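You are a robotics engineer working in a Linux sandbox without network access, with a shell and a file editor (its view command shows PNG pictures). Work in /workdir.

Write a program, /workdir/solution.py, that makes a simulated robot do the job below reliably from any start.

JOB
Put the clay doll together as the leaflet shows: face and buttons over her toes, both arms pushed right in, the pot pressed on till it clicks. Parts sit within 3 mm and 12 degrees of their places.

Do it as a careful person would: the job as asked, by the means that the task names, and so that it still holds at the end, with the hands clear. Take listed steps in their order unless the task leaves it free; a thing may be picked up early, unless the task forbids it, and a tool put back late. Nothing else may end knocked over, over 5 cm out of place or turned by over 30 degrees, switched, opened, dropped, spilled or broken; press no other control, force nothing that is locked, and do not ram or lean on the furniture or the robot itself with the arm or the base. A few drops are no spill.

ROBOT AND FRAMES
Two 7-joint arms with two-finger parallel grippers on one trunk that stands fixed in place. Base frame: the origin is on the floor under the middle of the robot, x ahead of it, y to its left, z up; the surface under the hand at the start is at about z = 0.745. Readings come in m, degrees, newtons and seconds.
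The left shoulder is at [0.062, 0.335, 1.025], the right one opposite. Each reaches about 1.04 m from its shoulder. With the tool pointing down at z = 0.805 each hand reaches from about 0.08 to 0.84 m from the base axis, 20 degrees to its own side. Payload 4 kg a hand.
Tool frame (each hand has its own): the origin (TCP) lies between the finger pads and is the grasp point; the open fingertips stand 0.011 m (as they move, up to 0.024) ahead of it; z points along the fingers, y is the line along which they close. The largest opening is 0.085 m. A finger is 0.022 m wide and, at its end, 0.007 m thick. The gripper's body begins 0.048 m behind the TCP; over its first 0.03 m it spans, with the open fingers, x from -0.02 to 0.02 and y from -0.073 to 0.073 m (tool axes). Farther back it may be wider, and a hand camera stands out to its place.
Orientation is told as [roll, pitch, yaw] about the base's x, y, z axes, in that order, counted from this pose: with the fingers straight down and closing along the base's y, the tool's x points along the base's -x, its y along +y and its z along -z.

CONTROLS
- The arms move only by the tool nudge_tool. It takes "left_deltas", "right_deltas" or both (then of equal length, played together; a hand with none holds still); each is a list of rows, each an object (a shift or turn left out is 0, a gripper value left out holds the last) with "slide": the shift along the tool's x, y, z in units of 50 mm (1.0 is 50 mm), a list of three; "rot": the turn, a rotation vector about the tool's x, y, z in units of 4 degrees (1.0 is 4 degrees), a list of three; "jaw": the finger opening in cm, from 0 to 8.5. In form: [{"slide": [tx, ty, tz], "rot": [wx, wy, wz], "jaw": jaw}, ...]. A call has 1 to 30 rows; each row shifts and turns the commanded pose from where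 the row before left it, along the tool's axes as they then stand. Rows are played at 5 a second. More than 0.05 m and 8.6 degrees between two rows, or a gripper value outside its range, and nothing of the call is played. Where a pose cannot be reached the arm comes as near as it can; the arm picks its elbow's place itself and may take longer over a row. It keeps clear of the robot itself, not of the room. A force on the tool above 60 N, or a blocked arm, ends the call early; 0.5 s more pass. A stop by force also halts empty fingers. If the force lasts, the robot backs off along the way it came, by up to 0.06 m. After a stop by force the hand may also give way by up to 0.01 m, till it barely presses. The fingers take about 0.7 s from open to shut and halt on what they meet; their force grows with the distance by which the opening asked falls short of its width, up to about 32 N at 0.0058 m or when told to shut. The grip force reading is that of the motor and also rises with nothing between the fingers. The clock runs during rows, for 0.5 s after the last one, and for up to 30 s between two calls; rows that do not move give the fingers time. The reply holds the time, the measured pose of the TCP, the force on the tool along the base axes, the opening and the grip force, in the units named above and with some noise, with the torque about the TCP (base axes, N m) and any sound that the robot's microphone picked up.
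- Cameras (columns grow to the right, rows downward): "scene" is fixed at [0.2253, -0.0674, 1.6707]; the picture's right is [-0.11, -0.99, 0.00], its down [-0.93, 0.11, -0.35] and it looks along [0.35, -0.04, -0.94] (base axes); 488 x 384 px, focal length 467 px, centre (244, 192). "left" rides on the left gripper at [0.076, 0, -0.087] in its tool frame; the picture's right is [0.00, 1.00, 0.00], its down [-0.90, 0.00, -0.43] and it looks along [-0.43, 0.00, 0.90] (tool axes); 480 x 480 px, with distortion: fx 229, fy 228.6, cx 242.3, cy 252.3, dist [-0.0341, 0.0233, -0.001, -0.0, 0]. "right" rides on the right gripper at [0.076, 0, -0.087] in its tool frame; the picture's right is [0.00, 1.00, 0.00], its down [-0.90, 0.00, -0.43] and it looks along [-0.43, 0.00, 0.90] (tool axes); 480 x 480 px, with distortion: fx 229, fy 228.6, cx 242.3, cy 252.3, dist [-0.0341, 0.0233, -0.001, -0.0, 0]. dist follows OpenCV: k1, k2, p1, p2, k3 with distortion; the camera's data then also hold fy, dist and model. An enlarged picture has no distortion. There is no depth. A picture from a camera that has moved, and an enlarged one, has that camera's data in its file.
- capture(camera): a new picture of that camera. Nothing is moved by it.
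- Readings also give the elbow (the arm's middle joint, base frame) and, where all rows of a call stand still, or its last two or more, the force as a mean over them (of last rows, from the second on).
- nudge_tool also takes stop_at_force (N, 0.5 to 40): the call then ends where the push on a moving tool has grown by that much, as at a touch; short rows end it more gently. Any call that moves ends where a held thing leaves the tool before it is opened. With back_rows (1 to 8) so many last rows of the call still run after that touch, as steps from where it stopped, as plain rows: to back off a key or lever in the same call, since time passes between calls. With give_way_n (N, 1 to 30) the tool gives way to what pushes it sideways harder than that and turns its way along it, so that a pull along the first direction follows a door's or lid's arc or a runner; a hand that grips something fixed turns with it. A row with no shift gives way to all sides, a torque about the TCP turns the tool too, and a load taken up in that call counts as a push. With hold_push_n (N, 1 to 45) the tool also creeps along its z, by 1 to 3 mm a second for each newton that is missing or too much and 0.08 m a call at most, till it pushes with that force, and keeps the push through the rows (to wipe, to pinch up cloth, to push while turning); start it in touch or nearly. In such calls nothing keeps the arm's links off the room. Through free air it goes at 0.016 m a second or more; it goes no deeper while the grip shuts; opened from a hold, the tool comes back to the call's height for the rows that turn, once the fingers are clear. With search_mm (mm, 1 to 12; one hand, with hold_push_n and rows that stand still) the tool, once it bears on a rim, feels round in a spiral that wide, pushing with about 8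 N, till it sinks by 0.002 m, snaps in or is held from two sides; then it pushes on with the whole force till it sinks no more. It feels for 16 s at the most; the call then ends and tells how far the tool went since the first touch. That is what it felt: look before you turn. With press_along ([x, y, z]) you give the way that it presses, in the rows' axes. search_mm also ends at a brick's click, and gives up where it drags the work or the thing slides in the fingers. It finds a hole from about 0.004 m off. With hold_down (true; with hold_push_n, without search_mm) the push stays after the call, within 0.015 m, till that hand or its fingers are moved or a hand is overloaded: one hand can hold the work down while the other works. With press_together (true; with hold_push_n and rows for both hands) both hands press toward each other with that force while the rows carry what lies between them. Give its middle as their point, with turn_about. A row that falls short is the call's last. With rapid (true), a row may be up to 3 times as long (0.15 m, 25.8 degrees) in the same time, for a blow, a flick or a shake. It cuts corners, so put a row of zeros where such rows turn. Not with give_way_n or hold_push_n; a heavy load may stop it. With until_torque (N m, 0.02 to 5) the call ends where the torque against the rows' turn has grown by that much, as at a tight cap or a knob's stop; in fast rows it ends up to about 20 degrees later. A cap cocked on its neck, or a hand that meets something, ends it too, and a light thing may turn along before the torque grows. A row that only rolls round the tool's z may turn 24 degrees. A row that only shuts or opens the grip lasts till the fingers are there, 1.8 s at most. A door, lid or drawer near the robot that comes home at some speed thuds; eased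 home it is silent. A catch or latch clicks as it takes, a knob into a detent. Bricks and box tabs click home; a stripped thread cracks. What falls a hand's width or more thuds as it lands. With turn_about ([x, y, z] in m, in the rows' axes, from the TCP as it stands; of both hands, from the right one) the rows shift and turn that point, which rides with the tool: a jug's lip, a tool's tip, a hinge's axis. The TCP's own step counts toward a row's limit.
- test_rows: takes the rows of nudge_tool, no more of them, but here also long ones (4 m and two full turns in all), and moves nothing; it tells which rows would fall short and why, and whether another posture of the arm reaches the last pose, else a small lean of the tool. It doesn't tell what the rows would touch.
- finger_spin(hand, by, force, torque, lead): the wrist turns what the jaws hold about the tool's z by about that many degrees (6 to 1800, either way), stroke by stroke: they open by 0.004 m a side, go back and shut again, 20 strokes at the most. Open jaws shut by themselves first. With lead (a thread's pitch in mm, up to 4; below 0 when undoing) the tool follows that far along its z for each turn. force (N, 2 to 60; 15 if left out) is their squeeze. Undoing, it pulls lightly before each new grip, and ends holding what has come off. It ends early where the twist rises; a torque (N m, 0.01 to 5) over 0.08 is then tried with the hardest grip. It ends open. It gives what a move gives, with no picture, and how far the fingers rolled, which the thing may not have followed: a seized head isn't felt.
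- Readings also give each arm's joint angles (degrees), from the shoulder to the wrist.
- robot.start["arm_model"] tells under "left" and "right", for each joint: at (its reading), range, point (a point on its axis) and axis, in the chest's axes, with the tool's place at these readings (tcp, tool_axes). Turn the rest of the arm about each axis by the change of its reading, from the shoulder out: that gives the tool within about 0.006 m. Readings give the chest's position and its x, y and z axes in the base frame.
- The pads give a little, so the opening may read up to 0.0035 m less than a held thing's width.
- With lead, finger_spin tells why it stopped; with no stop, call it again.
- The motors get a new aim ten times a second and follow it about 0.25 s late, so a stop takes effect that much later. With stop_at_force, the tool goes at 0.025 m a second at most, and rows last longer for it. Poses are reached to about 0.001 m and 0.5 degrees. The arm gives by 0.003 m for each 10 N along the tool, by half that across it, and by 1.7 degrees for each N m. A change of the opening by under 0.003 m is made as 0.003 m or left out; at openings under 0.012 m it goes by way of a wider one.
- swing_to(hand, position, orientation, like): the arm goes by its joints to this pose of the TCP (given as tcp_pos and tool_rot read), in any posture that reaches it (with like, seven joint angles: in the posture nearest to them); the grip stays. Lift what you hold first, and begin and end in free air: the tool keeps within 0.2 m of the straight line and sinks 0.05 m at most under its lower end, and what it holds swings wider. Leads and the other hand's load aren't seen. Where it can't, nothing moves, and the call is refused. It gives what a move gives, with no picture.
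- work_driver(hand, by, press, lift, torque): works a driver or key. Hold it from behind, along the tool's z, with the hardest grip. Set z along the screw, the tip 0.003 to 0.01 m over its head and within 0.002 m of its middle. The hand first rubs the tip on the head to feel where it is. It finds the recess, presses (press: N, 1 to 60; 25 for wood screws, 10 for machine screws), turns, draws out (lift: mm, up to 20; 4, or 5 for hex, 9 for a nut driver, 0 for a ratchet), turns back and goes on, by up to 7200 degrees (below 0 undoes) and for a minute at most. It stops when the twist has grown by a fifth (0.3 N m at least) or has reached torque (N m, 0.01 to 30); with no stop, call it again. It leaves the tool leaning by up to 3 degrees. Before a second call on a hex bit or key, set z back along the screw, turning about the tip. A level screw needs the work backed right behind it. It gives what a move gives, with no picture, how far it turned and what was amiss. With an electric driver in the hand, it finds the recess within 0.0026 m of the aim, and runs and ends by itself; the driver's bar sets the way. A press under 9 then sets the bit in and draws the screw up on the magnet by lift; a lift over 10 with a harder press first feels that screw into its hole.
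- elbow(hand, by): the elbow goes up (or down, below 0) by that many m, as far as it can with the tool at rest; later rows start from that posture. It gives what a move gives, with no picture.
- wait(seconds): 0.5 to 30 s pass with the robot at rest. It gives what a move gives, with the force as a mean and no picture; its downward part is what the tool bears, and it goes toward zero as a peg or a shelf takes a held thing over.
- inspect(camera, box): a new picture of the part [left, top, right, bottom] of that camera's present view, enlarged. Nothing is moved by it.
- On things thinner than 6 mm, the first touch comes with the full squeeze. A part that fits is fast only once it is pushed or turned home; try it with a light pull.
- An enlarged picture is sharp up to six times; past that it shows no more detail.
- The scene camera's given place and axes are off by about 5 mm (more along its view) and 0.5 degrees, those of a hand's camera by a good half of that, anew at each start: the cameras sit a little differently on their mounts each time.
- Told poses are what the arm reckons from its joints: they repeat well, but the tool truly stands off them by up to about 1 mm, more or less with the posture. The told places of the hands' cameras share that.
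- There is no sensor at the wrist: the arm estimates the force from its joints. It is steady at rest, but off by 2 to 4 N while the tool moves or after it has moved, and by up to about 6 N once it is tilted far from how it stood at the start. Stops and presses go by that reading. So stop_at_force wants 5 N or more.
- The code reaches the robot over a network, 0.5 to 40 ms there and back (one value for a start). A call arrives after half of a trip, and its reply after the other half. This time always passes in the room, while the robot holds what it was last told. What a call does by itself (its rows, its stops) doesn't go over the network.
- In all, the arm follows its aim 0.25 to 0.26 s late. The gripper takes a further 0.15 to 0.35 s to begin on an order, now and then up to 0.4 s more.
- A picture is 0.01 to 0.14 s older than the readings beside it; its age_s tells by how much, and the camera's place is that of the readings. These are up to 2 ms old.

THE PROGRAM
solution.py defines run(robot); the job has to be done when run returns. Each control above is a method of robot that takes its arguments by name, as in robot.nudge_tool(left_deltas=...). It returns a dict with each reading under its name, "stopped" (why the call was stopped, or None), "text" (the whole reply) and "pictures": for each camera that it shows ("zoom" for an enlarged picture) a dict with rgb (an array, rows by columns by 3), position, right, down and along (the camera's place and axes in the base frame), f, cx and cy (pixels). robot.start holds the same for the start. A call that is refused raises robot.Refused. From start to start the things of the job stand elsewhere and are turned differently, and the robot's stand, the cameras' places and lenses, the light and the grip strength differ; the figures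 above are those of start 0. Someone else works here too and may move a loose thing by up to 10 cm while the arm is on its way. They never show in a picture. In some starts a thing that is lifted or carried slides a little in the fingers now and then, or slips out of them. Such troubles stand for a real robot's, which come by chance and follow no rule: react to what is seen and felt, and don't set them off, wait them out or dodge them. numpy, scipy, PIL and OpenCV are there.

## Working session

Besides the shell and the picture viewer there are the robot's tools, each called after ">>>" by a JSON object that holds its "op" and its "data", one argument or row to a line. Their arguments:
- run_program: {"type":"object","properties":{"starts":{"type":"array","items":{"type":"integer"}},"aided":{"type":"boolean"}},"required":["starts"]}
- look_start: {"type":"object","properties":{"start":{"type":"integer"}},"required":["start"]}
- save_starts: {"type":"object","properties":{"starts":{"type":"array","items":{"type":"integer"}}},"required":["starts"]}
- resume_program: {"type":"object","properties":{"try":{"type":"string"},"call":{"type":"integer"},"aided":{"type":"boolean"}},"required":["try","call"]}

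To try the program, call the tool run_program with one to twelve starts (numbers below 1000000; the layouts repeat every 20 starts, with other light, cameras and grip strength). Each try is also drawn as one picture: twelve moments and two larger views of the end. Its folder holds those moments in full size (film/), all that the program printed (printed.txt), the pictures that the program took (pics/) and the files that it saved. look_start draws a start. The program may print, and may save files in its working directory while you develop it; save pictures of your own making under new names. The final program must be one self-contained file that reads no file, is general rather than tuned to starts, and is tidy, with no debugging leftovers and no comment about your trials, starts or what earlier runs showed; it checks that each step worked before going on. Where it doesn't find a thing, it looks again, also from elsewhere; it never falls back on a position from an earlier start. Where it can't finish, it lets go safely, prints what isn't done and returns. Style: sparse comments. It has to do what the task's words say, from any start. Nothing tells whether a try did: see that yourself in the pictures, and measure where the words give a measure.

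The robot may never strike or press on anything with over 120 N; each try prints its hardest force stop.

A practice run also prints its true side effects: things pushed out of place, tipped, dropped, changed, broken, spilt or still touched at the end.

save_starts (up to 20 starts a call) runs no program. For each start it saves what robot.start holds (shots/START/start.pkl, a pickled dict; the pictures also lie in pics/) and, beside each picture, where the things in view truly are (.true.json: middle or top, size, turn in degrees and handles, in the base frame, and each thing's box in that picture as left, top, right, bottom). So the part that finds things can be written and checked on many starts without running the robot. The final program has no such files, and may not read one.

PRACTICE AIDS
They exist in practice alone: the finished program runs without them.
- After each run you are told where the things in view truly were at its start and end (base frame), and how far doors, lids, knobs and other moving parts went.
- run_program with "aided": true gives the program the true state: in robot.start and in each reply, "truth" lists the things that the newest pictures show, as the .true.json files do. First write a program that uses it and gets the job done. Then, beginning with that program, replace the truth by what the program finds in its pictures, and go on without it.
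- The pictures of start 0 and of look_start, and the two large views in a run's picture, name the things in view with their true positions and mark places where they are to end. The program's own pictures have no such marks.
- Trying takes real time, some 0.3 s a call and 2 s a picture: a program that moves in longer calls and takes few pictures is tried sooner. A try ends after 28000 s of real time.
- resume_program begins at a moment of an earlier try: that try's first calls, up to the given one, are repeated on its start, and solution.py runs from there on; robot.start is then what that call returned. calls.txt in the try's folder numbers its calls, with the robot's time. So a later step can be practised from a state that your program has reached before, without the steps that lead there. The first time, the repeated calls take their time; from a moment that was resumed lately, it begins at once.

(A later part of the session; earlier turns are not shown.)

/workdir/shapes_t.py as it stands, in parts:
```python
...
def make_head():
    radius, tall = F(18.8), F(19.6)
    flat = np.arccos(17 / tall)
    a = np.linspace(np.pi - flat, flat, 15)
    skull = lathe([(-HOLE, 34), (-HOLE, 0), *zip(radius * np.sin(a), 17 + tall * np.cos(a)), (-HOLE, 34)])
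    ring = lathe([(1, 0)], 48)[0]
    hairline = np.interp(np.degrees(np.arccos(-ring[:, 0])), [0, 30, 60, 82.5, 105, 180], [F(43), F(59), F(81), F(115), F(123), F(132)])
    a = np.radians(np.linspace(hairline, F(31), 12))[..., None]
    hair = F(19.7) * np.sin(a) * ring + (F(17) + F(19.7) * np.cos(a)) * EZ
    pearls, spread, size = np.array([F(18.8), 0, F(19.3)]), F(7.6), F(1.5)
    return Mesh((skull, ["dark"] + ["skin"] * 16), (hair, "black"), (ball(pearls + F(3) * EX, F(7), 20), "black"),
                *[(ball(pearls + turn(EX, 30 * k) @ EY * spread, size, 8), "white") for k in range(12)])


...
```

```bash
cd /workdir && cat lib0.py mont.py last.sh exp_base.py exp.py; ls runs
```

```text
import re,pickle,glob,json,sys
for f in ('a_head','b_kin','c_mesh','e_vision'): exec(open(f'/workdir/src/{f}.py').read())
COLOURS=dict.fromkeys('dark green wood skin blue gold white red crimson black ochre'.split())
from mont import mont
def draw(v,things,scale=2,match=0):
    im=cv2.resize((255*(v.rgb[...,::-1]/255.)**.75).astype(np.uint8),None,fx=scale,fy=scale,interpolation=cv2.INTER_CUBIC)
    for i,(m,T) in enumerate(things):
        e,s,n=v.outline(m,T,things[:i]+things[i+1:],400)
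        for p in v.project(apply(T,edge_points(m,e,s))): cv2.circle(im,tuple(np.rint(((p+.5)*scale-.5)*8).astype(int)),8,(0,255,0),-1,cv2.LINE_AA,3)
    return im
import sys,cv2,numpy as np
def mont(files,out,cols,scale=1.0):
    ims=[cv2.imread(f) if isinstance(f,str) else f for f in files]
    h=max(i.shape[0] for i in ims);w=max(i.shape[1] for i in ims)
    rows=(len(ims)+cols-1)//cols
    M=np.zeros((rows*h,cols*w,3),np.uint8)
    for k,i in enumerate(ims):
        M[k//cols*h:k//cols*h+i.shape[0],k%cols*w:k%cols*w+i.shape[1]]=i
    if scale!=1: M=cv2.resize(M,None,fx=scale,fy=scale,interpolation=cv2.INTER_AREA if scale<1 else cv2.INTER_CUBIC)
    cv2.imwrite(out,M)
if __name__=='__main__':
    mont(sys.argv[4:],sys.argv[1],int(sys.argv[2]),float(sys.argv[3]))
#!/bin/bash
# last.sh [first pic] [count] [scale]: montage of the newest run's pictures
d=$(ls -d /workdir/runs/*|tail -1); F=($(ls $d/pics/*.png | tail -n +4)); echo $d ${#F[@]} pics
python3 /workdir/mont.py /tmp/a.png ${4:-4} ${3:-0.7} ${F[@]:${1:-0}:${2:-16}}
AM={'left': {'at': [18.51, 22.77, -20.73, 77.1, 8.0, 81.5, 141.1], 'range': [[-175.0, 175.0], [-126.0, 126.0], [-175.0, 175.0], [2.0, 145.0], [-175.0, 175.0], [-117.0, 117.0], [-175.0, 175.0]], 'point': [[0.06, 0.33, -0.1284], [0.0617, 0.3351, 0.0], [0.1409, 0.3153, 0.194], [0.2143, 0.2844, 0.3888], [0.3708, 0.1499, 0.3591], [0.4522, 0.0839, 0.3435], [0.4523, 0.0838, 0.1761]], 'axis': [[0.0, 0.0, -1.0], [0.3175, 0.9483, 0.0], [0.367, -0.1229, 0.9221], [0.6065, 0.7832, -0.137], [0.7695, -0.6215, -0.147], [0.6284, 0.7779, 0.0006], [0.001, -0.0001, -1.0]], 'slides': [False, False, False, False, False, False, False], 'tcp': [0.4524, 0.0838, 0.034], 'tool_axes': [[-1.0, 0.0005, -0.001], [0.0005, 1.0, -0.0001], [0.001, -0.0001, -1.0]]}, 'right': {'at': [-42.56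, 39.61, -85.41, 93.0, 39.64, 84.73, 134.17], 'range': [[-175.0, 175.0], [-126.0, 126.0], [-175.0, 175.0], [2.0, 145.0], [-175.0, 175.0], [-117.0, 117.0], [-175.0, 175.0]], 'point': [[0.06, -0.33, -0.1284], [0.0564, -0.334, 0.0], [0.1508, -0.4294, 0.1621], [0.2464, -0.5164, 0.3282], [0.3878, -0.3639, 0.3132], [0.4612, -0.2881, 0.3036], [0.4611, -0.2879, 0.1361]], 'axis': [[0.0, 0.0, 1.0], [0.6764, 0.7365, 0.0], [-0.4696, 0.4312, -0.7704], [-0.5115, 0.5784, 0.6355], [-0.6941, -0.7141, 0.0913], [-0.717, 0.697, 0.0003], [-0.0002, -0.0006, 1.0]], 'slides': [False, False, False, False, False, False, False], 'tcp': [0.4611, -0.2878, -0.0059], 'tool_axes': [[-1.0, 0.0004, -0.0002], [0.0004, 1.0, 0.0006], [0.0002, 0.0006, -1.0]]}}
import pickle
class Bot:
    def __init__(s,robot):
        s.r=robot; s.last=robot.start
        am=robot.start.get('arm_model') or AM
        chest=pose(s.last['chest position'],np.array(s.last['chest axes']).T)
        s.ch={h:Chain(am[h],chest) for h in HANDS}
        s.cmd={h:s.T(h) for h in HANDS}
    def T(s,h): return pose(s.last[h+'_tcp_pos'],Rotation.from_euler('xyz',s.last[h+'_tool_rot'],degrees=True).as_matrix()@TOOL_DOWN)
    def q(s,h): return np.radians(s.last[h+'_joint angles'])
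    def rep(s,h,what,T):
        M=s.T(h);r=s.last
        extra={k:v for k,v in r.items() if not k.startswith(('left_','right_','chest','left joints','right joints')) and k not in('text','time','truth','pictures','stopped')}
        print(f"{r['time']:.0f}",h[0],what,np.round(T[:3,3],4),'err',np.round((M[:3,3]-T[:3,3])*1000,1),f'{gap(M,T)[1]:.1f}','F',r[h+'_wrist_force'],'jaw',r[h+'_opening'],r[h+'_grasp_force'],r['stopped'] or '',extra or '')
    def move(s,h,T,step=.04,jaw=None,hold=0,**kw):
        A=s.cmd[h];rows=[]
        for B in between(A,T,step,8):
            D=inv(A)@B;A=B
            rows.append({'slide':(D[:3,3]/.05).tolist(),'rot':(np.degrees(rotvec(D[:3,:3]))/4).tolist()})
        if jaw is not None: rows[0]['jaw']=jaw*100
        rows+=[{'slide':[0,0,0]}]*hold
        for k in range(0,len(rows),30):
            s.last=s.r.nudge_tool(**{h+'_deltas':rows[k:k+30]},**kw)
            if s.last['stopped']: break
        s.cmd[h]=s.T(h) if s.last['stopped'] or 'hold_push_n' in kw else T
        s.rep(h,'move',T)
    def by(s,h,d,**kw): s.move(h,shifted(s.cmd[h],np.array(d)*MM),**kw)
    def jaw(s,h,w): s.move(h,s.cmd[h],jaw=w,hold=2)
    def fine(s,h,T):
        for k in range(4):
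            e=T[:3,3]-s.T(h)[:3,3]
            if np.abs(e).max()<.0003: break
            s.by(h,e/MM*.8,hold=2)
    def swing(s,h,T):
        q=s.ch[h].postures(T,s.q(h))[0]
        s.last=s.r.swing_to(hand=h,position=T[:3,3].tolist(),orientation=Rotation.from_matrix(T[:3,:3]@TOOL_DOWN).as_euler('xyz',degrees=True).tolist(),like=np.degrees(q).tolist())
        s.cmd[h]=T;s.rep(h,'swing',T);print('   ',np.round(np.degrees(q)),s.last[h+'_joint angles'])
    def zoom(s,h,target,size):
        d=apply(inv(s.T(h)),target)-np.array([.076,0,-.087])
        c=np.array([[0,1,0],[-.902,0,-.431],[-.431,0,.902]])@d
        u=242.3+229*c[0]/c[2];v=252.3+229*c[1]/c[2];w=min(235,max(40,229*size/2/c[2]))
        u=np.clip(u,w,480-w);v=np.clip(v,w,480-w)
        return s.r.inspect(camera=h,box=[int(u-w),int(v-w),int(u+w),int(v+w)])
    def truth(s,r,*names):
        for t in r['truth']:
            if any(n in t['name'] for n in names): print('   T',t['name'],t['centre'],t.get('yaw'),t.get('tilt'))
def at(p,R,off=(0,0,0)): return pose(np.array(p)-R@np.array(off)*MM,R)
class Rec(Bot):
    n=0
    def save(s,h,r,tag):
        pic=r['pictures'].get('zoom') or r['pictures'][h]
        pickle.dump(dict(hand=h,pic=pic,T={k:s.T(k) for k in HANDS},w={k:s.last[k+'_opening'] for k in HANDS},truth=r.get('truth'),tag=tag),open(f'v{s.n:03d}.pkl','wb'));s.n+=1
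    def z(s,h,p,size,tag): s.save(h,s.zoom(h,p,size),tag)
    def vp(s,target,R,dist,off=-.2):
        a=unit(np.array([-.431,0,.902])+off*np.array([-.902,0,-.431]))
        return pose(np.array(target)-R@a*dist-R@np.array([.076,0,-.087]),R)
    def go(s,h,T,swing=False):
        if swing:
            s.move(h,pose([.42,.3 if h=='left' else -.3,1.05],s.cmd[h][:3,:3]))
            s.swing(h,pose([.5,.2 if h=='left' else -.25,1.05],T[:3,:3]))
        else:
            A=s.cmd[h].copy();A[2,3]=max(A[2,3],.99);s.move(h,A)
        A=T.copy();A[2,3]=max(A[2,3],.99);s.move(h,A);s.move(h,T,hold=4)
def run(robot):
    b=Rec(robot)
    tr={t['name']:t for t in robot.start['truth']}
    O=np.array(tr['doll plinth']['centre']);O[2]=.755
    P=lambda x,y,z:O+np.array([x,y,z])*MM
    H=np.array(tr['doll head']['centre']);K=np.array(tr['doll pot']['centre'])
    for h,y in(('left',.3),('right',-.45)):
        b.move(h,pose([.33,y,1.0],aim(0,0)),hold=4)
        for w in(.085,.04,.015):
            b.jaw(h,w)
            b.save(h,robot.inspect(camera=h,box={.085:[110,200,374,464],.04:[170,240,314,384],.015:[190,255,294,359]}[w]),'fingers')
        b.jaw(h,.085)
    for az,t,sw in((0,0,0),(25,50,0),(-90,50,1)):
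        R=aim(az,t)
        b.go('left',b.vp(P(0,165,25),R,.21),sw);b.save('left',robot.capture(camera='left'),'wide')
        for n,q in dict(skirt=P(50,125,33),bodice=P(50,205,24),necklace=P(-55,125,12),belt=P(-55,205,12)).items(): b.z('left',q,.085 if n=='skirt' else .05,n)
        b.z('left',P(0,0,70),.2,'plinth')
    b.move('left',pose([.45,.35,1.05],R))
    for az,t,sw in((0,0,0),(0,48,0),(-35,35,0),(85,45,1),(125,30,0)):
        R=aim(az,t)
        b.go('right',b.vp(P(35,-170,50),R,.21),sw);b.save('right',robot.capture(camera='right'),'wide')
        b.z('right',P(50,-195,60),.12,'arms');b.z('right',H,.06,'head');b.z('right',K,.05,'pot')
        if az in(0,125): b.z('right',P(-55,-205,12),.05,'pad')
        b.z('right',P(0,0,70),.2,'plinth')
002_start1
003_start2
004_start14
005_start14
006_start14
007_start14
008_start14
009_start11
010_start15
010_start16
```

View /workdir/start0/pics/000_scene.png

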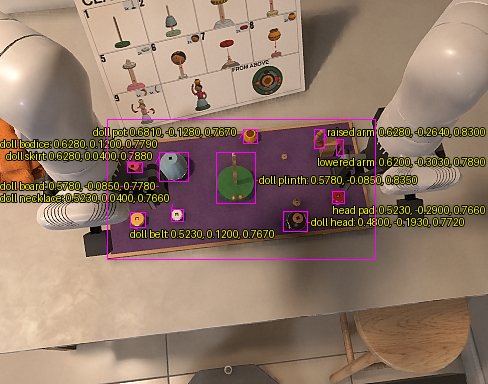

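```bash
cd /workdir && export OMP_NUM_THREADS=1 OPENBLAS_NUM_THREADS=1; rm -f /tmp/a.png; python3 tune.py "report();show(['head','arms'],['01015'],1,5)"; cat shots/16/pics/000_scene.true.json | head -c 3000; ls runs/008_start14 runs/008_start14/pics; cat runs/008_start14/printed.txt
```

```text
('shape', 'plinth') [ 37.95  11.14  38.15   2.99   2.14 152.23   2.15 158.97   1.06 -33.66   7.    15.61   4.78   4.57   4.34]
('shape', 'skirt') [28.17 28.1  26.72 23.73 19.51 13.61  0.82  0.29 -0.01]
('shape', 'belt') [14.55  1.49 14.03  1.5 ]
('shape', 'necklace') [11.07  1.44 10.12  2.09]
('shape', 'pad') [12.56  1.53 11.98  1.19]
('shape', 'bodice') [13.73 15.55 16.61 16.86 24.93 13.05  0.77 16.48 21.73  2.84  1.62 11.62 12.07 11.97 11.65]
('shape', 'head') [ 19.04  19.27  42.1   57.24  79.45 116.26 119.3  135.85  30.39  19.8   16.72  19.1   19.15  18.4    7.46   1.05   2.91   6.87]
('shape', 'pot') [ 7.89 13.41 14.84 13.13  8.87 21.37 10.66  8.33]
('shape', 'raised') [ 1.16 17.31 16.95  9.5  57.2   4.39  3.61  4.34]
('shape', 'lowered') [ -1.67  -2.02   0.27 -13.44  -4.99 -15.37 -15.9  -11.31 -27.9    4.35   3.84   4.53]
('shape', 'stand') [ 9.03 13.06 56.95]
('shape', 'finger') [10.89  4.68 37.13  0.19  0.02  6.6 ]
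hole [ 3.32  4.86  6.36  6.87  6.17  4.16 13.4   2.5  10.  ]
('009_start11', 'left') [-0.21 -1.76  1.33  0.21  0.23 -0.14]
('009_start11', 'right') [ 2.02 -2.16 -2.26  0.22  0.04 -0.11]
('010_start15', 'left') [ 0.18 -0.23  1.11  0.1   0.15  0.09]
('010_start15', 'right') [ 2.56 -0.1  -1.49  0.11 -0.26  0.16]
('010_start16', 'left') [-0.75 -0.21  4.29  0.13 -0.11 -0.04]
('010_start16', 'right') [-0.56  1.27 -2.14  0.07 -0.31  0.23]
('003', 'left') [ 0.38  0.89 -4.64 -0.24  0.06 -0.09]
('003', 'right') [-0.51 -1.35  5.24  0.25  0.01  0.09]
raisedT [  49.98 -187.05   47.79   -2.     -0.19    0.06]
loweredT [  50.   -212.84   47.77    1.72    0.     -0.  ]
{"time_s": 0.0, "things": [{"name": "doll skirt", "centre": [0.528, -0.01, 0.788], "size": [0.057, 0.057, 0.05], "yaw": -90.0, "tilt": 0, "foot_top_z": [0.763, 0.813], "box": [194, 168, 224, 202]}, {"name": "doll belt", "centre": [0.423, 0.07, 0.767], "size": [0.029, 0.029, 0.008], "yaw": -90.0, "tilt": 0, "foot_top_z": [0.763, 0.771], "box": [133, 186, 149, 199]}, {"name": "doll bodice", "centre": [0.528, 0.07, 0.779], "size": [0.034, 0.024, 0.032], "yaw": -90.0, "tilt": 0, "foot_top_z": [0.763, 0.795], "box": [178, 155, 192, 175]}, {"name": "doll necklace", "centre": [0.423, -0.01, 0.766], "size": [0.022, 0.022, 0.007], "yaw": -90.0, "tilt": 0, "foot_top_z": [0.763, 0.77], "box": [158, 210, 171, 220]}, {"name": "doll head", "centre": [0.444, -0.268, 0.773], "size": [0.038, 0.048, 0.034], "yaw": -127.0, "tilt": 137, "foot_top_z": [0.747, 0.8], "box": [251, 284, 281, 309]}, {"name": "head pad", "centre": [0.423, -0.34, 0.766], "size": [0.025, 0.025, 0.007], "yaw": -90.0, "tilt": 0, "foot_top_z": [0.763, 0.77], "box": [279, 329, 296, 345]}, {"name": "raised arm", "centre": [0.528, -0.314, 0.83], "size": [0.034, 0.014, 0.069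], "yaw": -90.0, "tilt": 2, "foot_top_z": [0.795, 0.865], "box": [319, 248, 331, 281]}, {"name": "lowered arm", "centre": [0.52, -0.353, 0.789], "size": [0.032, 0.03, 0.041], "yaw": -90.0, "tilt": 2, "foot_top_z": [0.768, 0.81], "box": [335, 287, 350, 312]}, {"name": "doll pot", "centre": [0.592, -0.244, 0.767], "size": [0.03, 0.03, 0.025], "yaw": -46.0, "tilt": 0, "foot_top_z": [0.755, 0.78], "box": [310, 235, 328, 253]}, {"name": "doll plinth", "centre": [0.478, -0.135, 0.835], "size": [0.08, 0.08, 0.16], "yaw": -90.0, "tilt": 0, "foot_top_z": [0.755, 0.915], "box": [207, 178, 252, 261]}, {"name": "doll board", "centre": [0.478, -0.135, 0.778], "size": [0.54, 0.25, 0.067], "yaw": -90.0, "tilt": 0, "foot_top_z": [0.745, 0.812], "box": [94, 145, 395, 384]}, {"name": "doll leaflet", "centre": [0.749, -0.099, 0.878], "size": [0.42, 0.193, 0.265], "yaw": -96.0, "tilt": 0, "foot_top_z": [0.745, 1.01], "box": [227, 8, 456, 259]}, {"name": "orange t-shirt", "centre": [0.621, 0.305, 0.777], "corners": [[0.52, 0.356, 0.749], [0.668, 0.187, 0.753], [0.72, 0.26, 0.747], [0.55, 0.404, 0.748]], "top_z": 0.856, "own_corners": [[0.542, 0.3, 0.746], [0.614, 0.308, 0.746], [0.67, 0.206, 0.746], [0.566, 0.382, 0.746]], "lies_open": 0.2, "neck": [0.705, 0.282, 0.75], "box": [119, 62, 209, 131]}]}runs/008_start14:
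calls.txt
film
film.png
pics
printed.txt
solution.py

runs/008_start14/pics:
215_zoom.json
215_zoom.png
225_zoom.json
225_zoom.png
228_zoom.json
228_zoom.png
230_zoom.json
230_zoom.png
232_zoom.json
232_zoom.png
233_zoom.json
233_zoom.png
235_zoom.json
235_zoom.png
247_zoom.json
247_zoom.png
254_zoom.json
254_zoom.png
257_zoom.json
257_zoom.png
261_zoom.json
261_zoom.png
253 r move [ 0.5433 -0.1451  0.9855] err [-1.7 -0.2  1.3] 0.2 F [-1.2, 1.2, 0.2] jaw 0.0497 0.1  
259 r swing [ 0.678  -0.2166  0.9035] err [ 0.2  0.  -0.9] 0.2 F [0.2, -0.4, -0.7] jaw 0.0497 0.1  
    [-27.  73. -27.  57. -46.  82. 123.] [-27.9, 73.1, -28.3, 56.8, -45.0, 81.6, 122.1]
261 r move [ 0.678  -0.2166  0.9035] err [ 0.1  0.  -0.9] 0.2 F [0.0, 0.0, -0.7] jaw 0.0248 0.2  
262 l move [0.528 0.165 0.995] err [ 0.   1.  -0.2] 0.4 F [0.6, -1.3, 1.2] jaw 0.0852 0.0  
268 l swing [0.528 0.005 0.995] err [-0.1  0.4 -0.3] 0.5 F [0.8, -1.7, 0.9] jaw 0.0852 0.0  
    [  27.   26.  -34.  118.  -78.  -48. -126.] [26.6, 25.7, -33.4, 117.8, -78.1, -47.3, -125.4]
270 l move [ 0.588 -0.125  0.875] err [-0.3 -0.3 -0.4] 0.1 F [-0.6, -1.2, 1.0] jaw 0.0852 0.1  
271 l move [ 0.618 -0.14   0.825] err [ 0.4  0.2 -0.1] 0.2 F [0.2, -0.9, 1.2] jaw 0.0852 0.1  
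272 r move [ 0.678  -0.2041  0.8095] err [ 0.7  0.9 -0.2] 0.4 F [0.1, 0.0, -0.9] jaw 0.0248 0.0  
275 r move [ 0.678  -0.1741  0.8015] err [0.1 0.  0.1] 0.1 F [0.7, -1.5, 0.3] jaw 0.0248 0.0  
276 r move [ 0.678  -0.1741  0.8015] err [ 0.5 -0.3  0.2] 0.1 F [0.4, -1.2, 2.7] jaw 0.0137 28.5  
   T lowered arm [0.671, -0.153, 0.788] -91.0 4
278 r move [ 0.678  -0.1941  0.8015] err [-1.2  5.8  0.4] 0.4 F [0.5, 7.8, 0.4] jaw 0.0137 28.3  
   T lowered arm [0.669, -0.167, 0.789] -90.0 3
279 r move [ 0.678  -0.2141  0.8715] err [-1.8  1.  -7.9] 1.3 F [0.8, 3.2, -13.7] jaw 0.0137 29.0  
281 l move [ 0.528 -0.095  0.895] err [-1.   1.1 -0.1] 0.3 F [0.8, -0.7, 1.0] jaw 0.0852 0.0  
283 l move [0.508 0.165 0.995] err [0.5 0.2 0.2] 0.2 F [0.6, -1.2, 0.6] jaw 0.0852 0.2  
290 l swing [0.628 0.185 0.975] err [0.3 0.  0.2] 0.2 F [-0.5, -0.2, 0.4] jaw 0.0852 0.1  
    [-20.  46. -23.  72. -33.  70. -74.] [-19.5, 46.3, -22.4, 71.8, -32.8, 70.6, -73.8]
292 l move [0.628 0.185 0.975] err [-0.4 -0.4  0. ] 0.2 F [0.1, -0.7, 0.6] jaw 0.0452 0.1  
293 l move [0.628 0.125 0.875] err [0.3 0.  0.8] 0.1 F [-0.6, -1.0, 1.0] jaw 0.0452 0.0  
294 l move [0.6283 0.077  0.8572] err [-0.5 -1.  -0.1] 0.2 F [0.8, -0.2, 0.7] jaw 0.0452 0.1  
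296 l move [0.6283 0.077  0.8572] err [-0.7 -0.5  0.3] 0.1 F [0.3, -0.9, -0.1] jaw 0.0 20.4  
297 r move [ 0.678  -0.2141  0.9115] err [-0.4 -0.1 -0. ] 0.1 F [0.2, 0.2, -1.6] jaw 0.0137 28.5  
299 r move [ 0.628  -0.0566  0.9115] err [-0.2 -0.1 -0.2] 0.2 F [-0.4, -0.7, -1.0] jaw 0.0137 28.5  
300 r move [ 0.6283 -0.0126  0.8485] err [-0.1 -0.6  2.9] 0.5 F [-0.8, -5.1, 4.7] jaw 0.0133 28.8  
   T doll bodice [0.633, 0.035, 0.846] -88.0 6
   T lowered arm [0.623, 0.016, 0.84] -89.0 38
301 r move [0.6283 0.0074 0.8485] err [ 2.8 -7.2  2.6] 0.5 F [-1.5, -12.0, 4.7] jaw 0.0137 28.8  
302 r move [0.6261 0.0131 0.8465] err [  5.4 -10.7   5.2] 1.0 F [-0.7, -16.6, 8.5] jaw 0.0137 28.5  
304 r move [0.6235 0.0171 0.844 ] err [  8.  -13.5   7.7] 1.3 F [-0.2, -20.4, 11.8] jaw 0.0137 28.8  
305 r move [0.6209 0.0202 0.8415] err [  9.5 -15.   10.1] 1.7 F [2.7, -23.3, 14.0] jaw 0.0133 28.8  
306 r move [0.6193 0.0219 0.839 ] err [  8.1 -15.6   3.8] 1.6 F [3.1, -22.9, 8.3] jaw 0.0133 29.0  
   T doll bodice [0.638, 0.048, 0.849] -79.0 13
   T lowered arm [0.618, 0.034, 0.837] -87.0 49
307 r move [0.6193 0.0234 0.839 ] err [  8.2 -16.4   3.9] 1.6 F [3.0, -23.6, 8.1] jaw 0.0133 28.6  
308 r move [0.6193 0.0249 0.839 ] err [  8.7 -17.4   3.7] 1.7 F [3.0, -25.1, 8.1] jaw 0.0133 28.5  
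   T doll bodice [0.638, 0.049, 0.849] -78.0 13
   T lowered arm [0.619, 0.035, 0.837] -88.0 49
310 r move [0.6193 0.0249 0.839 ] err [ 11.  -14.7   2.6] 2.2 F [5.7, -19.8, 4.8] jaw 0.0316 4.7  
310 r move [ 0.6193 -0.0051  0.839 ] err [ 0.4 -0.5 -0.2] 0.2 F [-1.1, -1.1, -0.8] jaw 0.03 0.0  
312 l move [0.6283 0.077  0.8572] err [-0.4  0.2  0.4] 0.2 F [-0.3, -0.8, 0.0] jaw 0.0449 0.0  
   T doll bodice [0.65, 0.03, 0.843] -61.0 0
   T lowered arm [0.561, 0.004, 0.763] -111.0 65
```

View /tmp/a.png

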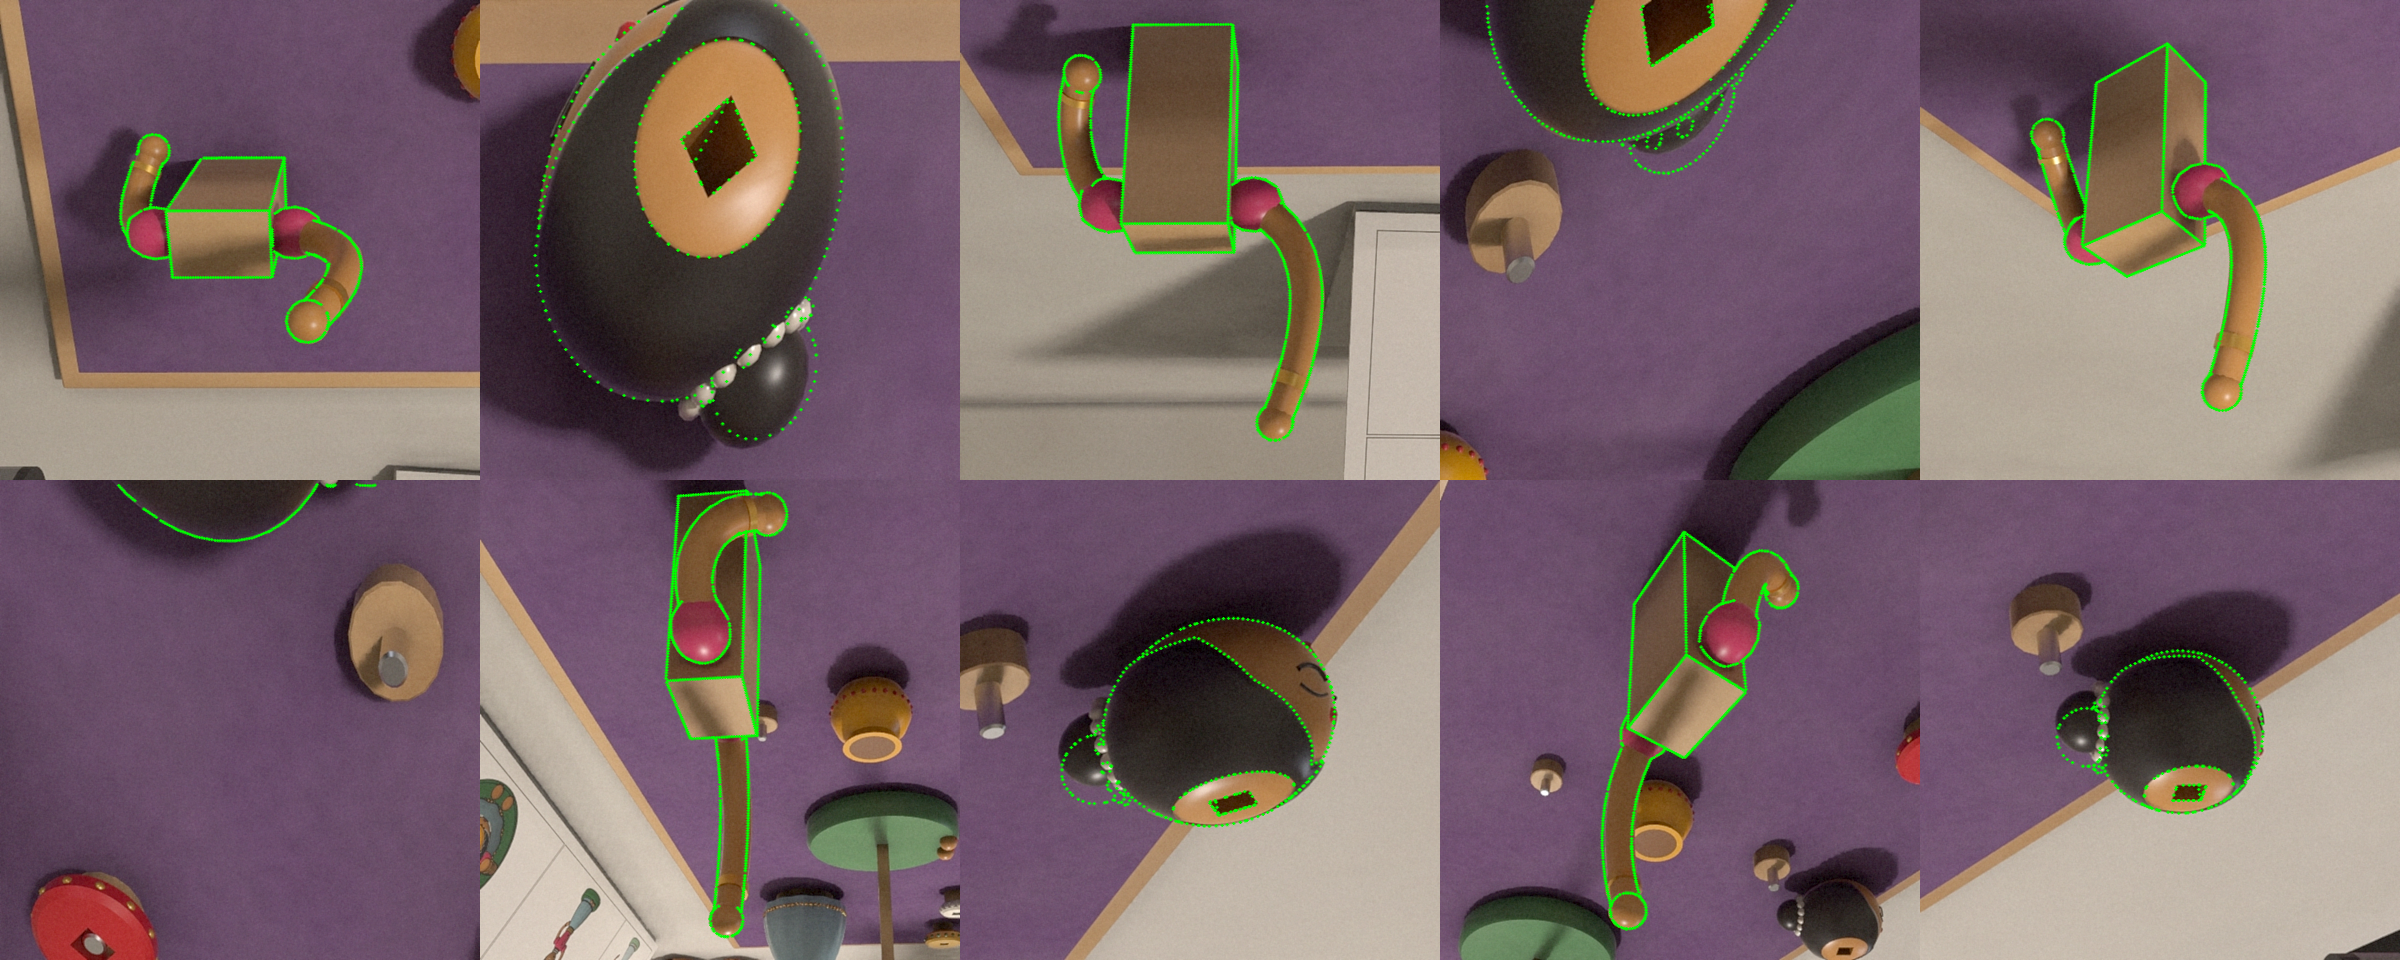

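```bash
cd /workdir && export OMP_NUM_THREADS=1 OPENBLAS_NUM_THREADS=1; cp tune_state.pkl tune_state.bak; rm -f /tmp/a.png; sed -i 's/np.array(\[F(18.8), 0, F(19.3)\]), F(7.6), F(1.5)/np.array([F(19.5), 0, F(15)]), F(7.6), F(1.5)/' shapes_t.py; python3 tune.py "
X['shape','head'][12:]=[19.5,15,7.6,1.5,2.5,7]
step(1);step(.6);step(.4);step(.3);save();report('head');show(['head'],None,.8,6)"
```

```text
1 {'finger': '0.79/0.41', 'skirt': '0.86/0.79', 'bodice': '0.72/0.65', 'necklace': '0.77/0.67', 'belt': '0.85/0.78', 'plinth': '0.91/0.82', 'raised': '0.59/0.40', 'lowered': '0.72/0.51', 'stand': '0.93/0.68', 'head': '0.62/0.43', 'pot': '0.80/0.65', 'pad': '0.88/0.84'}
0.6 {'finger': '0.79/0.44', 'skirt': '0.87/0.80', 'bodice': '0.72/0.65', 'necklace': '0.78/0.69', 'belt': '0.85/0.79', 'plinth': '0.91/0.83', 'raised': '0.59/0.42', 'lowered': '0.72/0.51', 'stand': '0.92/0.64', 'head': '0.68/0.53', 'pot': '0.79/0.66', 'pad': '0.89/0.84'}
0.4 {'finger': '0.79/0.42', 'skirt': '0.87/0.80', 'bodice': '0.73/0.66', 'necklace': '0.78/0.70', 'belt': '0.86/0.79', 'plinth': '0.91/0.83', 'raised': '0.59/0.41', 'lowered': '0.72/0.52', 'stand': '0.93/0.82', 'head': '0.68/0.45', 'pot': '0.80/0.66', 'pad': '0.88/0.84'}
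0.3 {'finger': '0.79/0.41', 'skirt': '0.87/0.79', 'bodice': '0.73/0.66', 'necklace': '0.78/0.67', 'belt': '0.86/0.79', 'plinth': '0.91/0.83', 'raised': '0.59/0.42', 'lowered': '0.72/0.51', 'stand': '0.93/0.82', 'head': '0.67/0.39', 'pot': '0.79/0.66', 'pad': '0.88/0.84'}
('shape', 'head') [ 19.05  19.25  42.01  57.14  79.34 116.06 118.93 135.5   30.4   19.81  16.71  19.11  19.2   13.96   8.15   1.23   2.28   7.36]
hole [ 3.32  4.85  6.36  6.87  6.16  4.16 13.41  2.5  10.  ]
```

View /tmp/a.png

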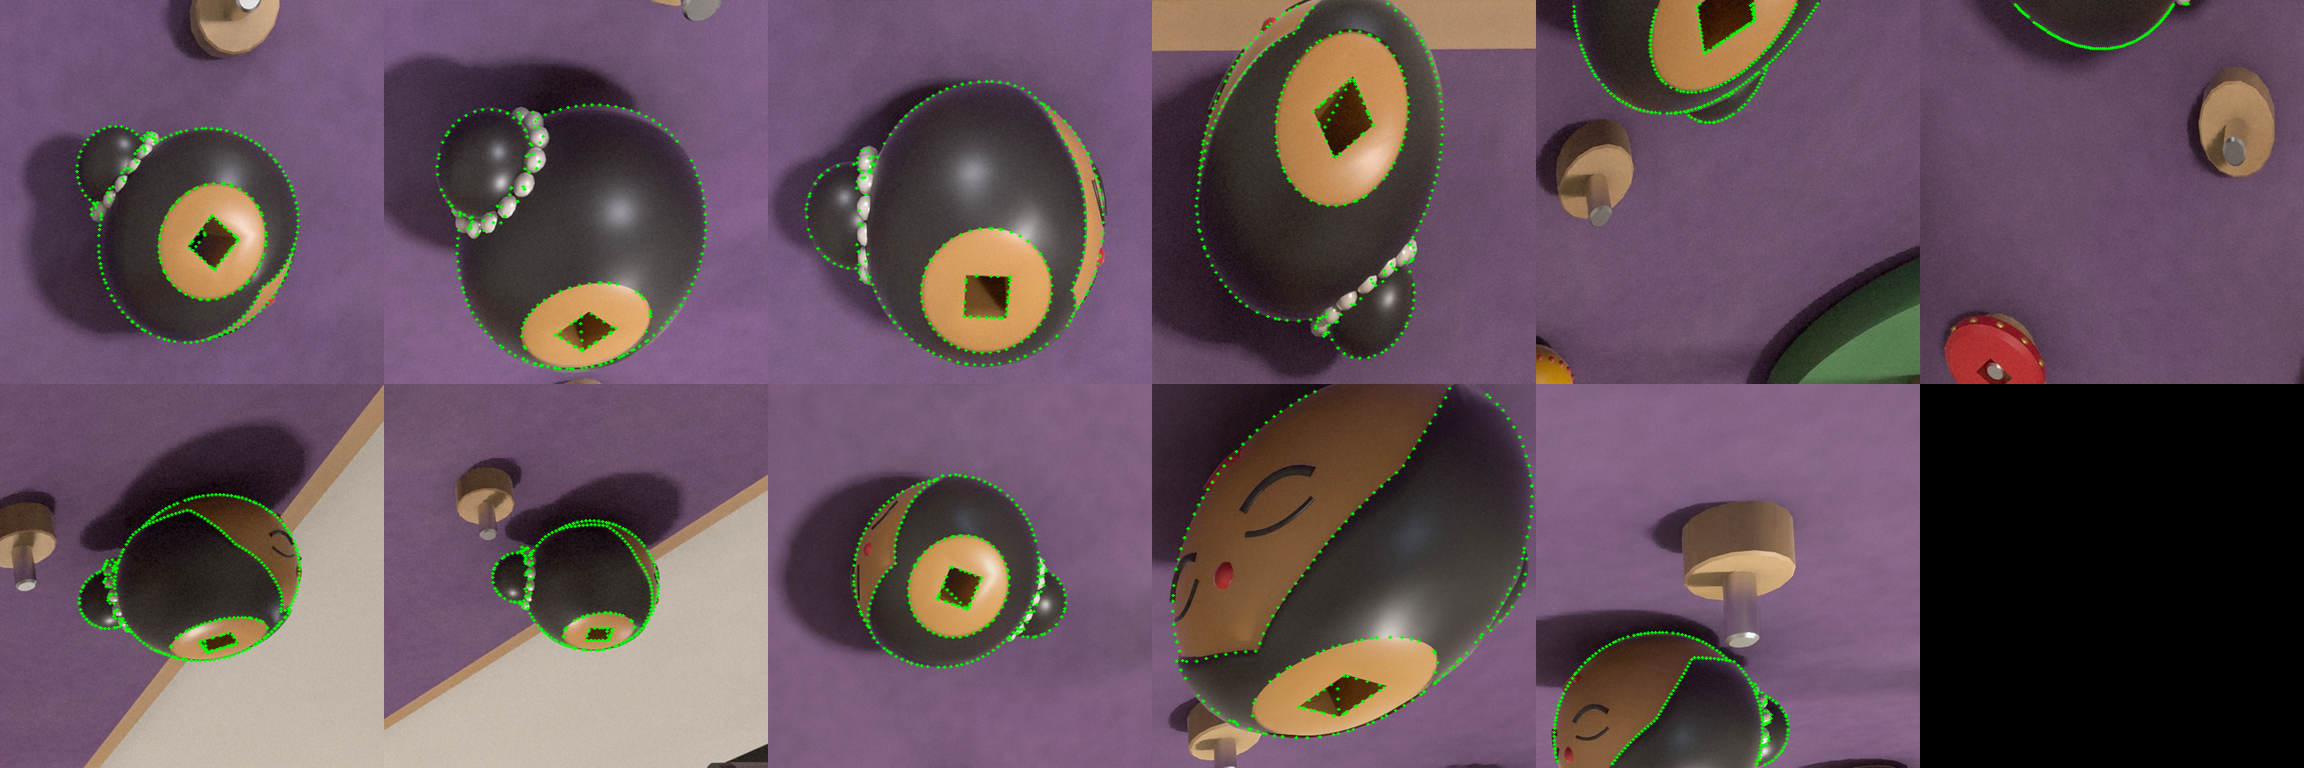

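```bash
cd /workdir && export OMP_NUM_THREADS=1 OPENBLAS_NUM_THREADS=1; sed -i 's/turn(EX, 30 \* k) @ EY \* spread, size, 8), "white") for k in range(12)/turn(EX, 22.5 * k) @ EY * spread, size, 8), "white") for k in range(16)/' shapes_t.py; python3 tune.py "
X['shape','head'][15]=1.5
step(.5);step(.3);step(.3);save();report('head')"; ls runs/004_start14/pics; cat runs/004_start14/printed.txt; rm -f /tmp/a.png; python3 mont.py /tmp/a.png 4 1 $(ls runs/004_start14/pics/*.png | tail -n +4 | head -12)
```

```text
0.5 {'finger': '0.79/0.42', 'skirt': '0.87/0.79', 'bodice': '0.73/0.63', 'necklace': '0.79/0.68', 'belt': '0.86/0.79', 'plinth': '0.91/0.81', 'raised': '0.59/0.43', 'lowered': '0.73/0.51', 'stand': '0.93/0.82', 'head': '0.65/0.33', 'pot': '0.80/0.66', 'pad': '0.88/0.84'}
0.3 {'finger': '0.79/0.41', 'skirt': '0.87/0.80', 'bodice': '0.73/0.66', 'necklace': '0.79/0.68', 'belt': '0.85/0.78', 'plinth': '0.91/0.83', 'raised': '0.59/0.43', 'lowered': '0.73/0.51', 'stand': '0.93/0.82', 'head': '0.66/0.30', 'pot': '0.79/0.66', 'pad': '0.89/0.84'}
0.3 {'finger': '0.79/0.41', 'skirt': '0.87/0.81', 'bodice': '0.73/0.65', 'necklace': '0.78/0.69', 'belt': '0.85/0.79', 'plinth': '0.91/0.83', 'raised': '0.59/0.43', 'lowered': '0.72/0.51', 'stand': '0.93/0.82', 'head': '0.66/0.35', 'pot': '0.79/0.66', 'pad': '0.88/0.84'}
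('shape', 'head') [ 19.04  19.25  42.28  57.09  79.23 116.04 119.   134.87  30.31  19.81  16.69  19.08  19.06  14.     8.22   1.37   2.43   7.35]
hole [ 3.33  4.85  6.36  6.87  6.18  4.14 13.42  2.5  10.  ]
000_left.json
000_left.png
000_right.json
000_right.png
000_scene.json
000_scene.png
023_zoom.json
023_zoom.png
027_zoom.json
027_zoom.png
028_zoom.json
028_zoom.png
031_zoom.json
031_zoom.png
032_zoom.json
032_zoom.png
036_zoom.json
036_zoom.png
049_scene.json
049_scene.png
1.2 [0.4551, 0.2979, 0.9997] [0.0, 0.0, 0.0] [0.2, -0.2, 0.1] 0.0852 None
3.0 [0.4547, 0.2972, 1.046] [0.0, -0.1, -0.1] [0.2, -0.4, -1.0] 0.0852 None
3.8 [0.4543, 0.2981, 0.9998] [0.0, 0.1, 0.0] [-0.5, 0.4, -0.6] 0.0852 None
5.5 [0.4552, 0.2984, 1.0454] [0.0, -0.1, 0.0] [-0.3, -0.2, -0.8] 0.0852 None
6.2 [0.4545, 0.2973, 1.0003] [0.0, 0.1, -0.1] [-1.0, 0.5, 0.2] 0.0852 None
7.9 [0.4546, 0.298, 1.0449] [0.0, -0.1, 0.0] [-0.1, -0.6, -0.1] 0.0852 None
8.9 [0.4547, 0.2978, 1.045] [0.0, 0.0, -0.1] [-0.6, -0.4, -0.4] 0.0852 None
10.0 [0.4547, 0.2978, 1.045] [0.0, 0.0, -0.1] [-0.4, -0.3, -0.4] 0.0852 None
12.5 [0.4547, 0.2978, 1.045] [0.0, 0.0, -0.1] [-0.5, -0.4, -0.1] 0.0852 None
13.2 [0.4547, 0.2978, 1.045] [0.0, 0.0, -0.1] [-0.4, -0.4, -0.3] 0.0852 None
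13.9 [0.4547, 0.2978, 1.045] [0.0, 0.0, -0.1] [-0.6, -0.4, -0.3] 0.0852 None
14.6 [0.4547, 0.2978, 1.045] [0.0, 0.0, -0.1] [-0.4, -0.5, -0.2] 0.0852 None
15.3 [0.4542, 0.2975, 1.0448] [0.0, 0.0, -0.1] [-0.4, -0.3, 0.0] 0.0852 None
16.8 [0.4536, 0.2975, 1.0452] [0.0, 0.0, -0.1] [-0.8, -0.3, -0.2] 0.0852 None
{'stopped': None, 'text': "left hand would fall short: row 3 (row 3: the arm would meet the robot's body; short by 0.266 m and 0.0 degrees; another posture of the arm reaches the last pose)", 'left hand would fall short': "row 3 (row 3: the arm would meet the robot's body; short by 0.266 m and 0.0 degrees; another posture of the arm reaches the last pose)", 'truth': [{'name': 'doll skirt', 'centre': [0.678, 0.19, 0.788], 'size': [0.057, 0.057, 0.05], 'yaw': -90.0, 'tilt': 0, 'foot_top_z': [0.763, 0.813]}, {'name': 'doll belt', 'centre': [0.573, 0.27, 0.767], 'size': [0.029, 0.029, 0.008], 'yaw': -90.0, 'tilt': 0, 'foot_top_z': [0.763, 0.771]}, {'name': 'doll bodice', 'centre': [0.678, 0.27, 0.779], 'size': [0.034, 0.024, 0.032], 'yaw': -90.0, 'tilt': 0, 'foot_top_z': [0.763, 0.795]}, {'name': 'doll necklace', 'centre': [0.573, 0.19, 0.766], 'size': [0.022, 0.022, 0.007], 'yaw': -90.0, 'tilt': 0, 'foot_top_z': [0.763, 0.77]}, {'name': 'doll head', 'centre': [0.63, -0.04, 0.772], 'size': [0.038, 0.048, 0.034], 'yaw': 161.0, 'tilt': 0, 'foot_top_z': [0.755, 0.789]}, {'name': 'head pad', 'centre': [0.573, -0.14, 0.766], 'size': [0.025, 0.025, 0.007], 'yaw': -90.0, 'tilt': 0, 'foot_top_z': [0.763, 0.77]}, {'name': 'raised arm', 'centre': [0.678, -0.114, 0.83], 'size': [0.034, 0.014, 0.069], 'yaw': -90.0, 'tilt': 2, 'foot_top_z': [0.795, 0.865]}, {'name': 'lowered arm', 'centre': [0.67, -0.153, 0.789], 'size': [0.032, 0.03, 0.041], 'yaw': -90.0, 'tilt': 2, 'foot_top_z': [0.768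, 0.81]}, {'name': 'doll pot', 'centre': [0.747, 0.022, 0.767], 'size': [0.03, 0.03, 0.025], 'yaw': 97.0, 'tilt': 0, 'foot_top_z': [0.755, 0.78]}, {'name': 'doll plinth', 'centre': [0.628, 0.065, 0.835], 'size': [0.08, 0.08, 0.16], 'yaw': -90.0, 'tilt': 0, 'foot_top_z': [0.755, 0.915]}, {'name': 'doll board', 'centre': [0.628, 0.065, 0.778], 'size': [0.54, 0.25, 0.067], 'yaw': -90.0, 'tilt': 0, 'foot_top_z': [0.745, 0.812]}], 'pictures': {}}
left hand would fall short: row 1 (row 1: joint 6, 7 at its end (1 is at the shoulder); short by 0.001 m and 22.0 degrees; another posture of the arm reaches the last pose)
left move [0.5 0.2 1. ] err [-8.8 17.8  7.9] [ 9.31  9.75 15.04] None [0.5, -1.1, -0.2] []
right move [ 0.5  -0.12  0.88] err [-0.1 -0.3 -0.8] [-0.1  0.   0. ] None [-0.1, 0.4, 2.6] []
time: 23.4
left_tcp_pos: [0.491, 0.2179, 1.0082]
left_tool_rot: [-14.2, -53.6, -62.6]
left_wrist_force: [0.6, -1.3, -0.1]
left_mean force: [0.54, -1.2, -0.19]
left_moment: [0.08, 0.12, -0.23]
left_opening: 0.0852
left_grasp_force: 0.1
left_joint angles: [-22.7, 111.0, -171.0, 107.7, 83.2, 117.3, 175.3]
left_elbow: [0.416, 0.498, 0.8749]
right_tcp_pos: [0.4998, -0.1203, 0.8795]
right_tool_rot: [0.0, 0.0, 0.0]
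right_wrist_force: [0.3, 0.4, 1.9]
right_mean force: [0.38, 0.38, 1.81]
right_moment: [-0.14, 0.06, -0.07]
right_opening: 0.0852
right_grasp_force: 0.0
right_joint angles: [0.5, 40.8, -41.5, 91.4, 30.2, 59.4, 129.2]
right_elbow: [0.3318, -0.335, 1.346]
chest position: [-0.0002, 0.0, 1.0248]
chest axes: [[1.0, 0.0, 0.0], [0.0, 1.0, 0.0], [0.0, 0.0, 1.0]]
right move [ 0.4998 -0.1203  0.8795] err [0. 0. 0.] [0. 0. 0.] None [0.2, 0.4, 1.8] []
right move [ 0.4998 -0.1203  0.8795] err [-0.1 -1.1  0.2] [-0.09  0.11 -9.7 ] None [-0.7, 0.8, -0.6] []
time: 31.6
left_tcp_pos: [0.491, 0.218, 1.0082]
left_tool_rot: [-14.2, -53.6, -62.6]
left_wrist_force: [0.5, -1.1, -0.2]
left_mean force: [0.56, -1.17, -0.23]
left_moment: [0.04, 0.13, -0.22]
left_opening: 0.0852
left_grasp_force: 0.0
left_joint angles: [-22.7, 111.0, -171.0, 107.7, 83.2, 117.3, 175.3]
left_elbow: [0.416, 0.498, 0.8749]
right_tcp_pos: [0.4996, -0.1213, 0.8799]
right_tool_rot: [0.1, 0.2, 80.3]
right_wrist_force: [-0.4, 0.7, -0.8]
right_mean force: [-0.59, 0.68, -0.7]
right_moment: [-0.02, -0.08, 0.15]
right_opening: 0.03
right_grasp_force: 0.0
right_joint angles: [-7.0, 88.8, -117.3, 91.0, 88.0, 117.4, 175.5]
right_elbow: [0.476, -0.3962, 1.0398]
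chest position: [-0.0002, 0.0, 1.0248]
chest axes: [[1.0, 0.0, 0.0], [0.0, 1.0, 0.0], [0.0, 0.0, 1.0]]
right move [ 0.4996 -0.1213  0.8799] err [0. 0. 0.] [0. 0. 0.] None [-0.5, 0.7, -0.7] []
right move [0.628 0.025 0.93 ] err [-127.4 -144.5  -49. ] [-0.09  0.11 -9.8 ] None [-0.2, -0.6, -1.3] []
right move [0.628 0.054 0.93 ] err [ -93.7 -117.6  -32.3] [-0.26 -0.25 -6.4 ] None [-0.3, 0.4, -0.2] []
[{'name': 'doll plinth', 'centre': [0.628, 0.065, 0.835], 'size': [0.08, 0.08, 0.16], 'yaw': -90.0, 'tilt': 0, 'foot_top_z': [0.755, 0.915]}, {'name': 'doll board', 'centre': [0.628, 0.065, 0.778], 'size': [0.54, 0.25, 0.067], 'yaw': -90.0, 'tilt': 0, 'foot_top_z': [0.745, 0.812]}]
right move [0.628 0.025 0.93 ] err [-86.5 -76.4 -28.1] [ 0.08 -0.44 -0.9 ] None [0.4, 0.2, 0.1] []
```

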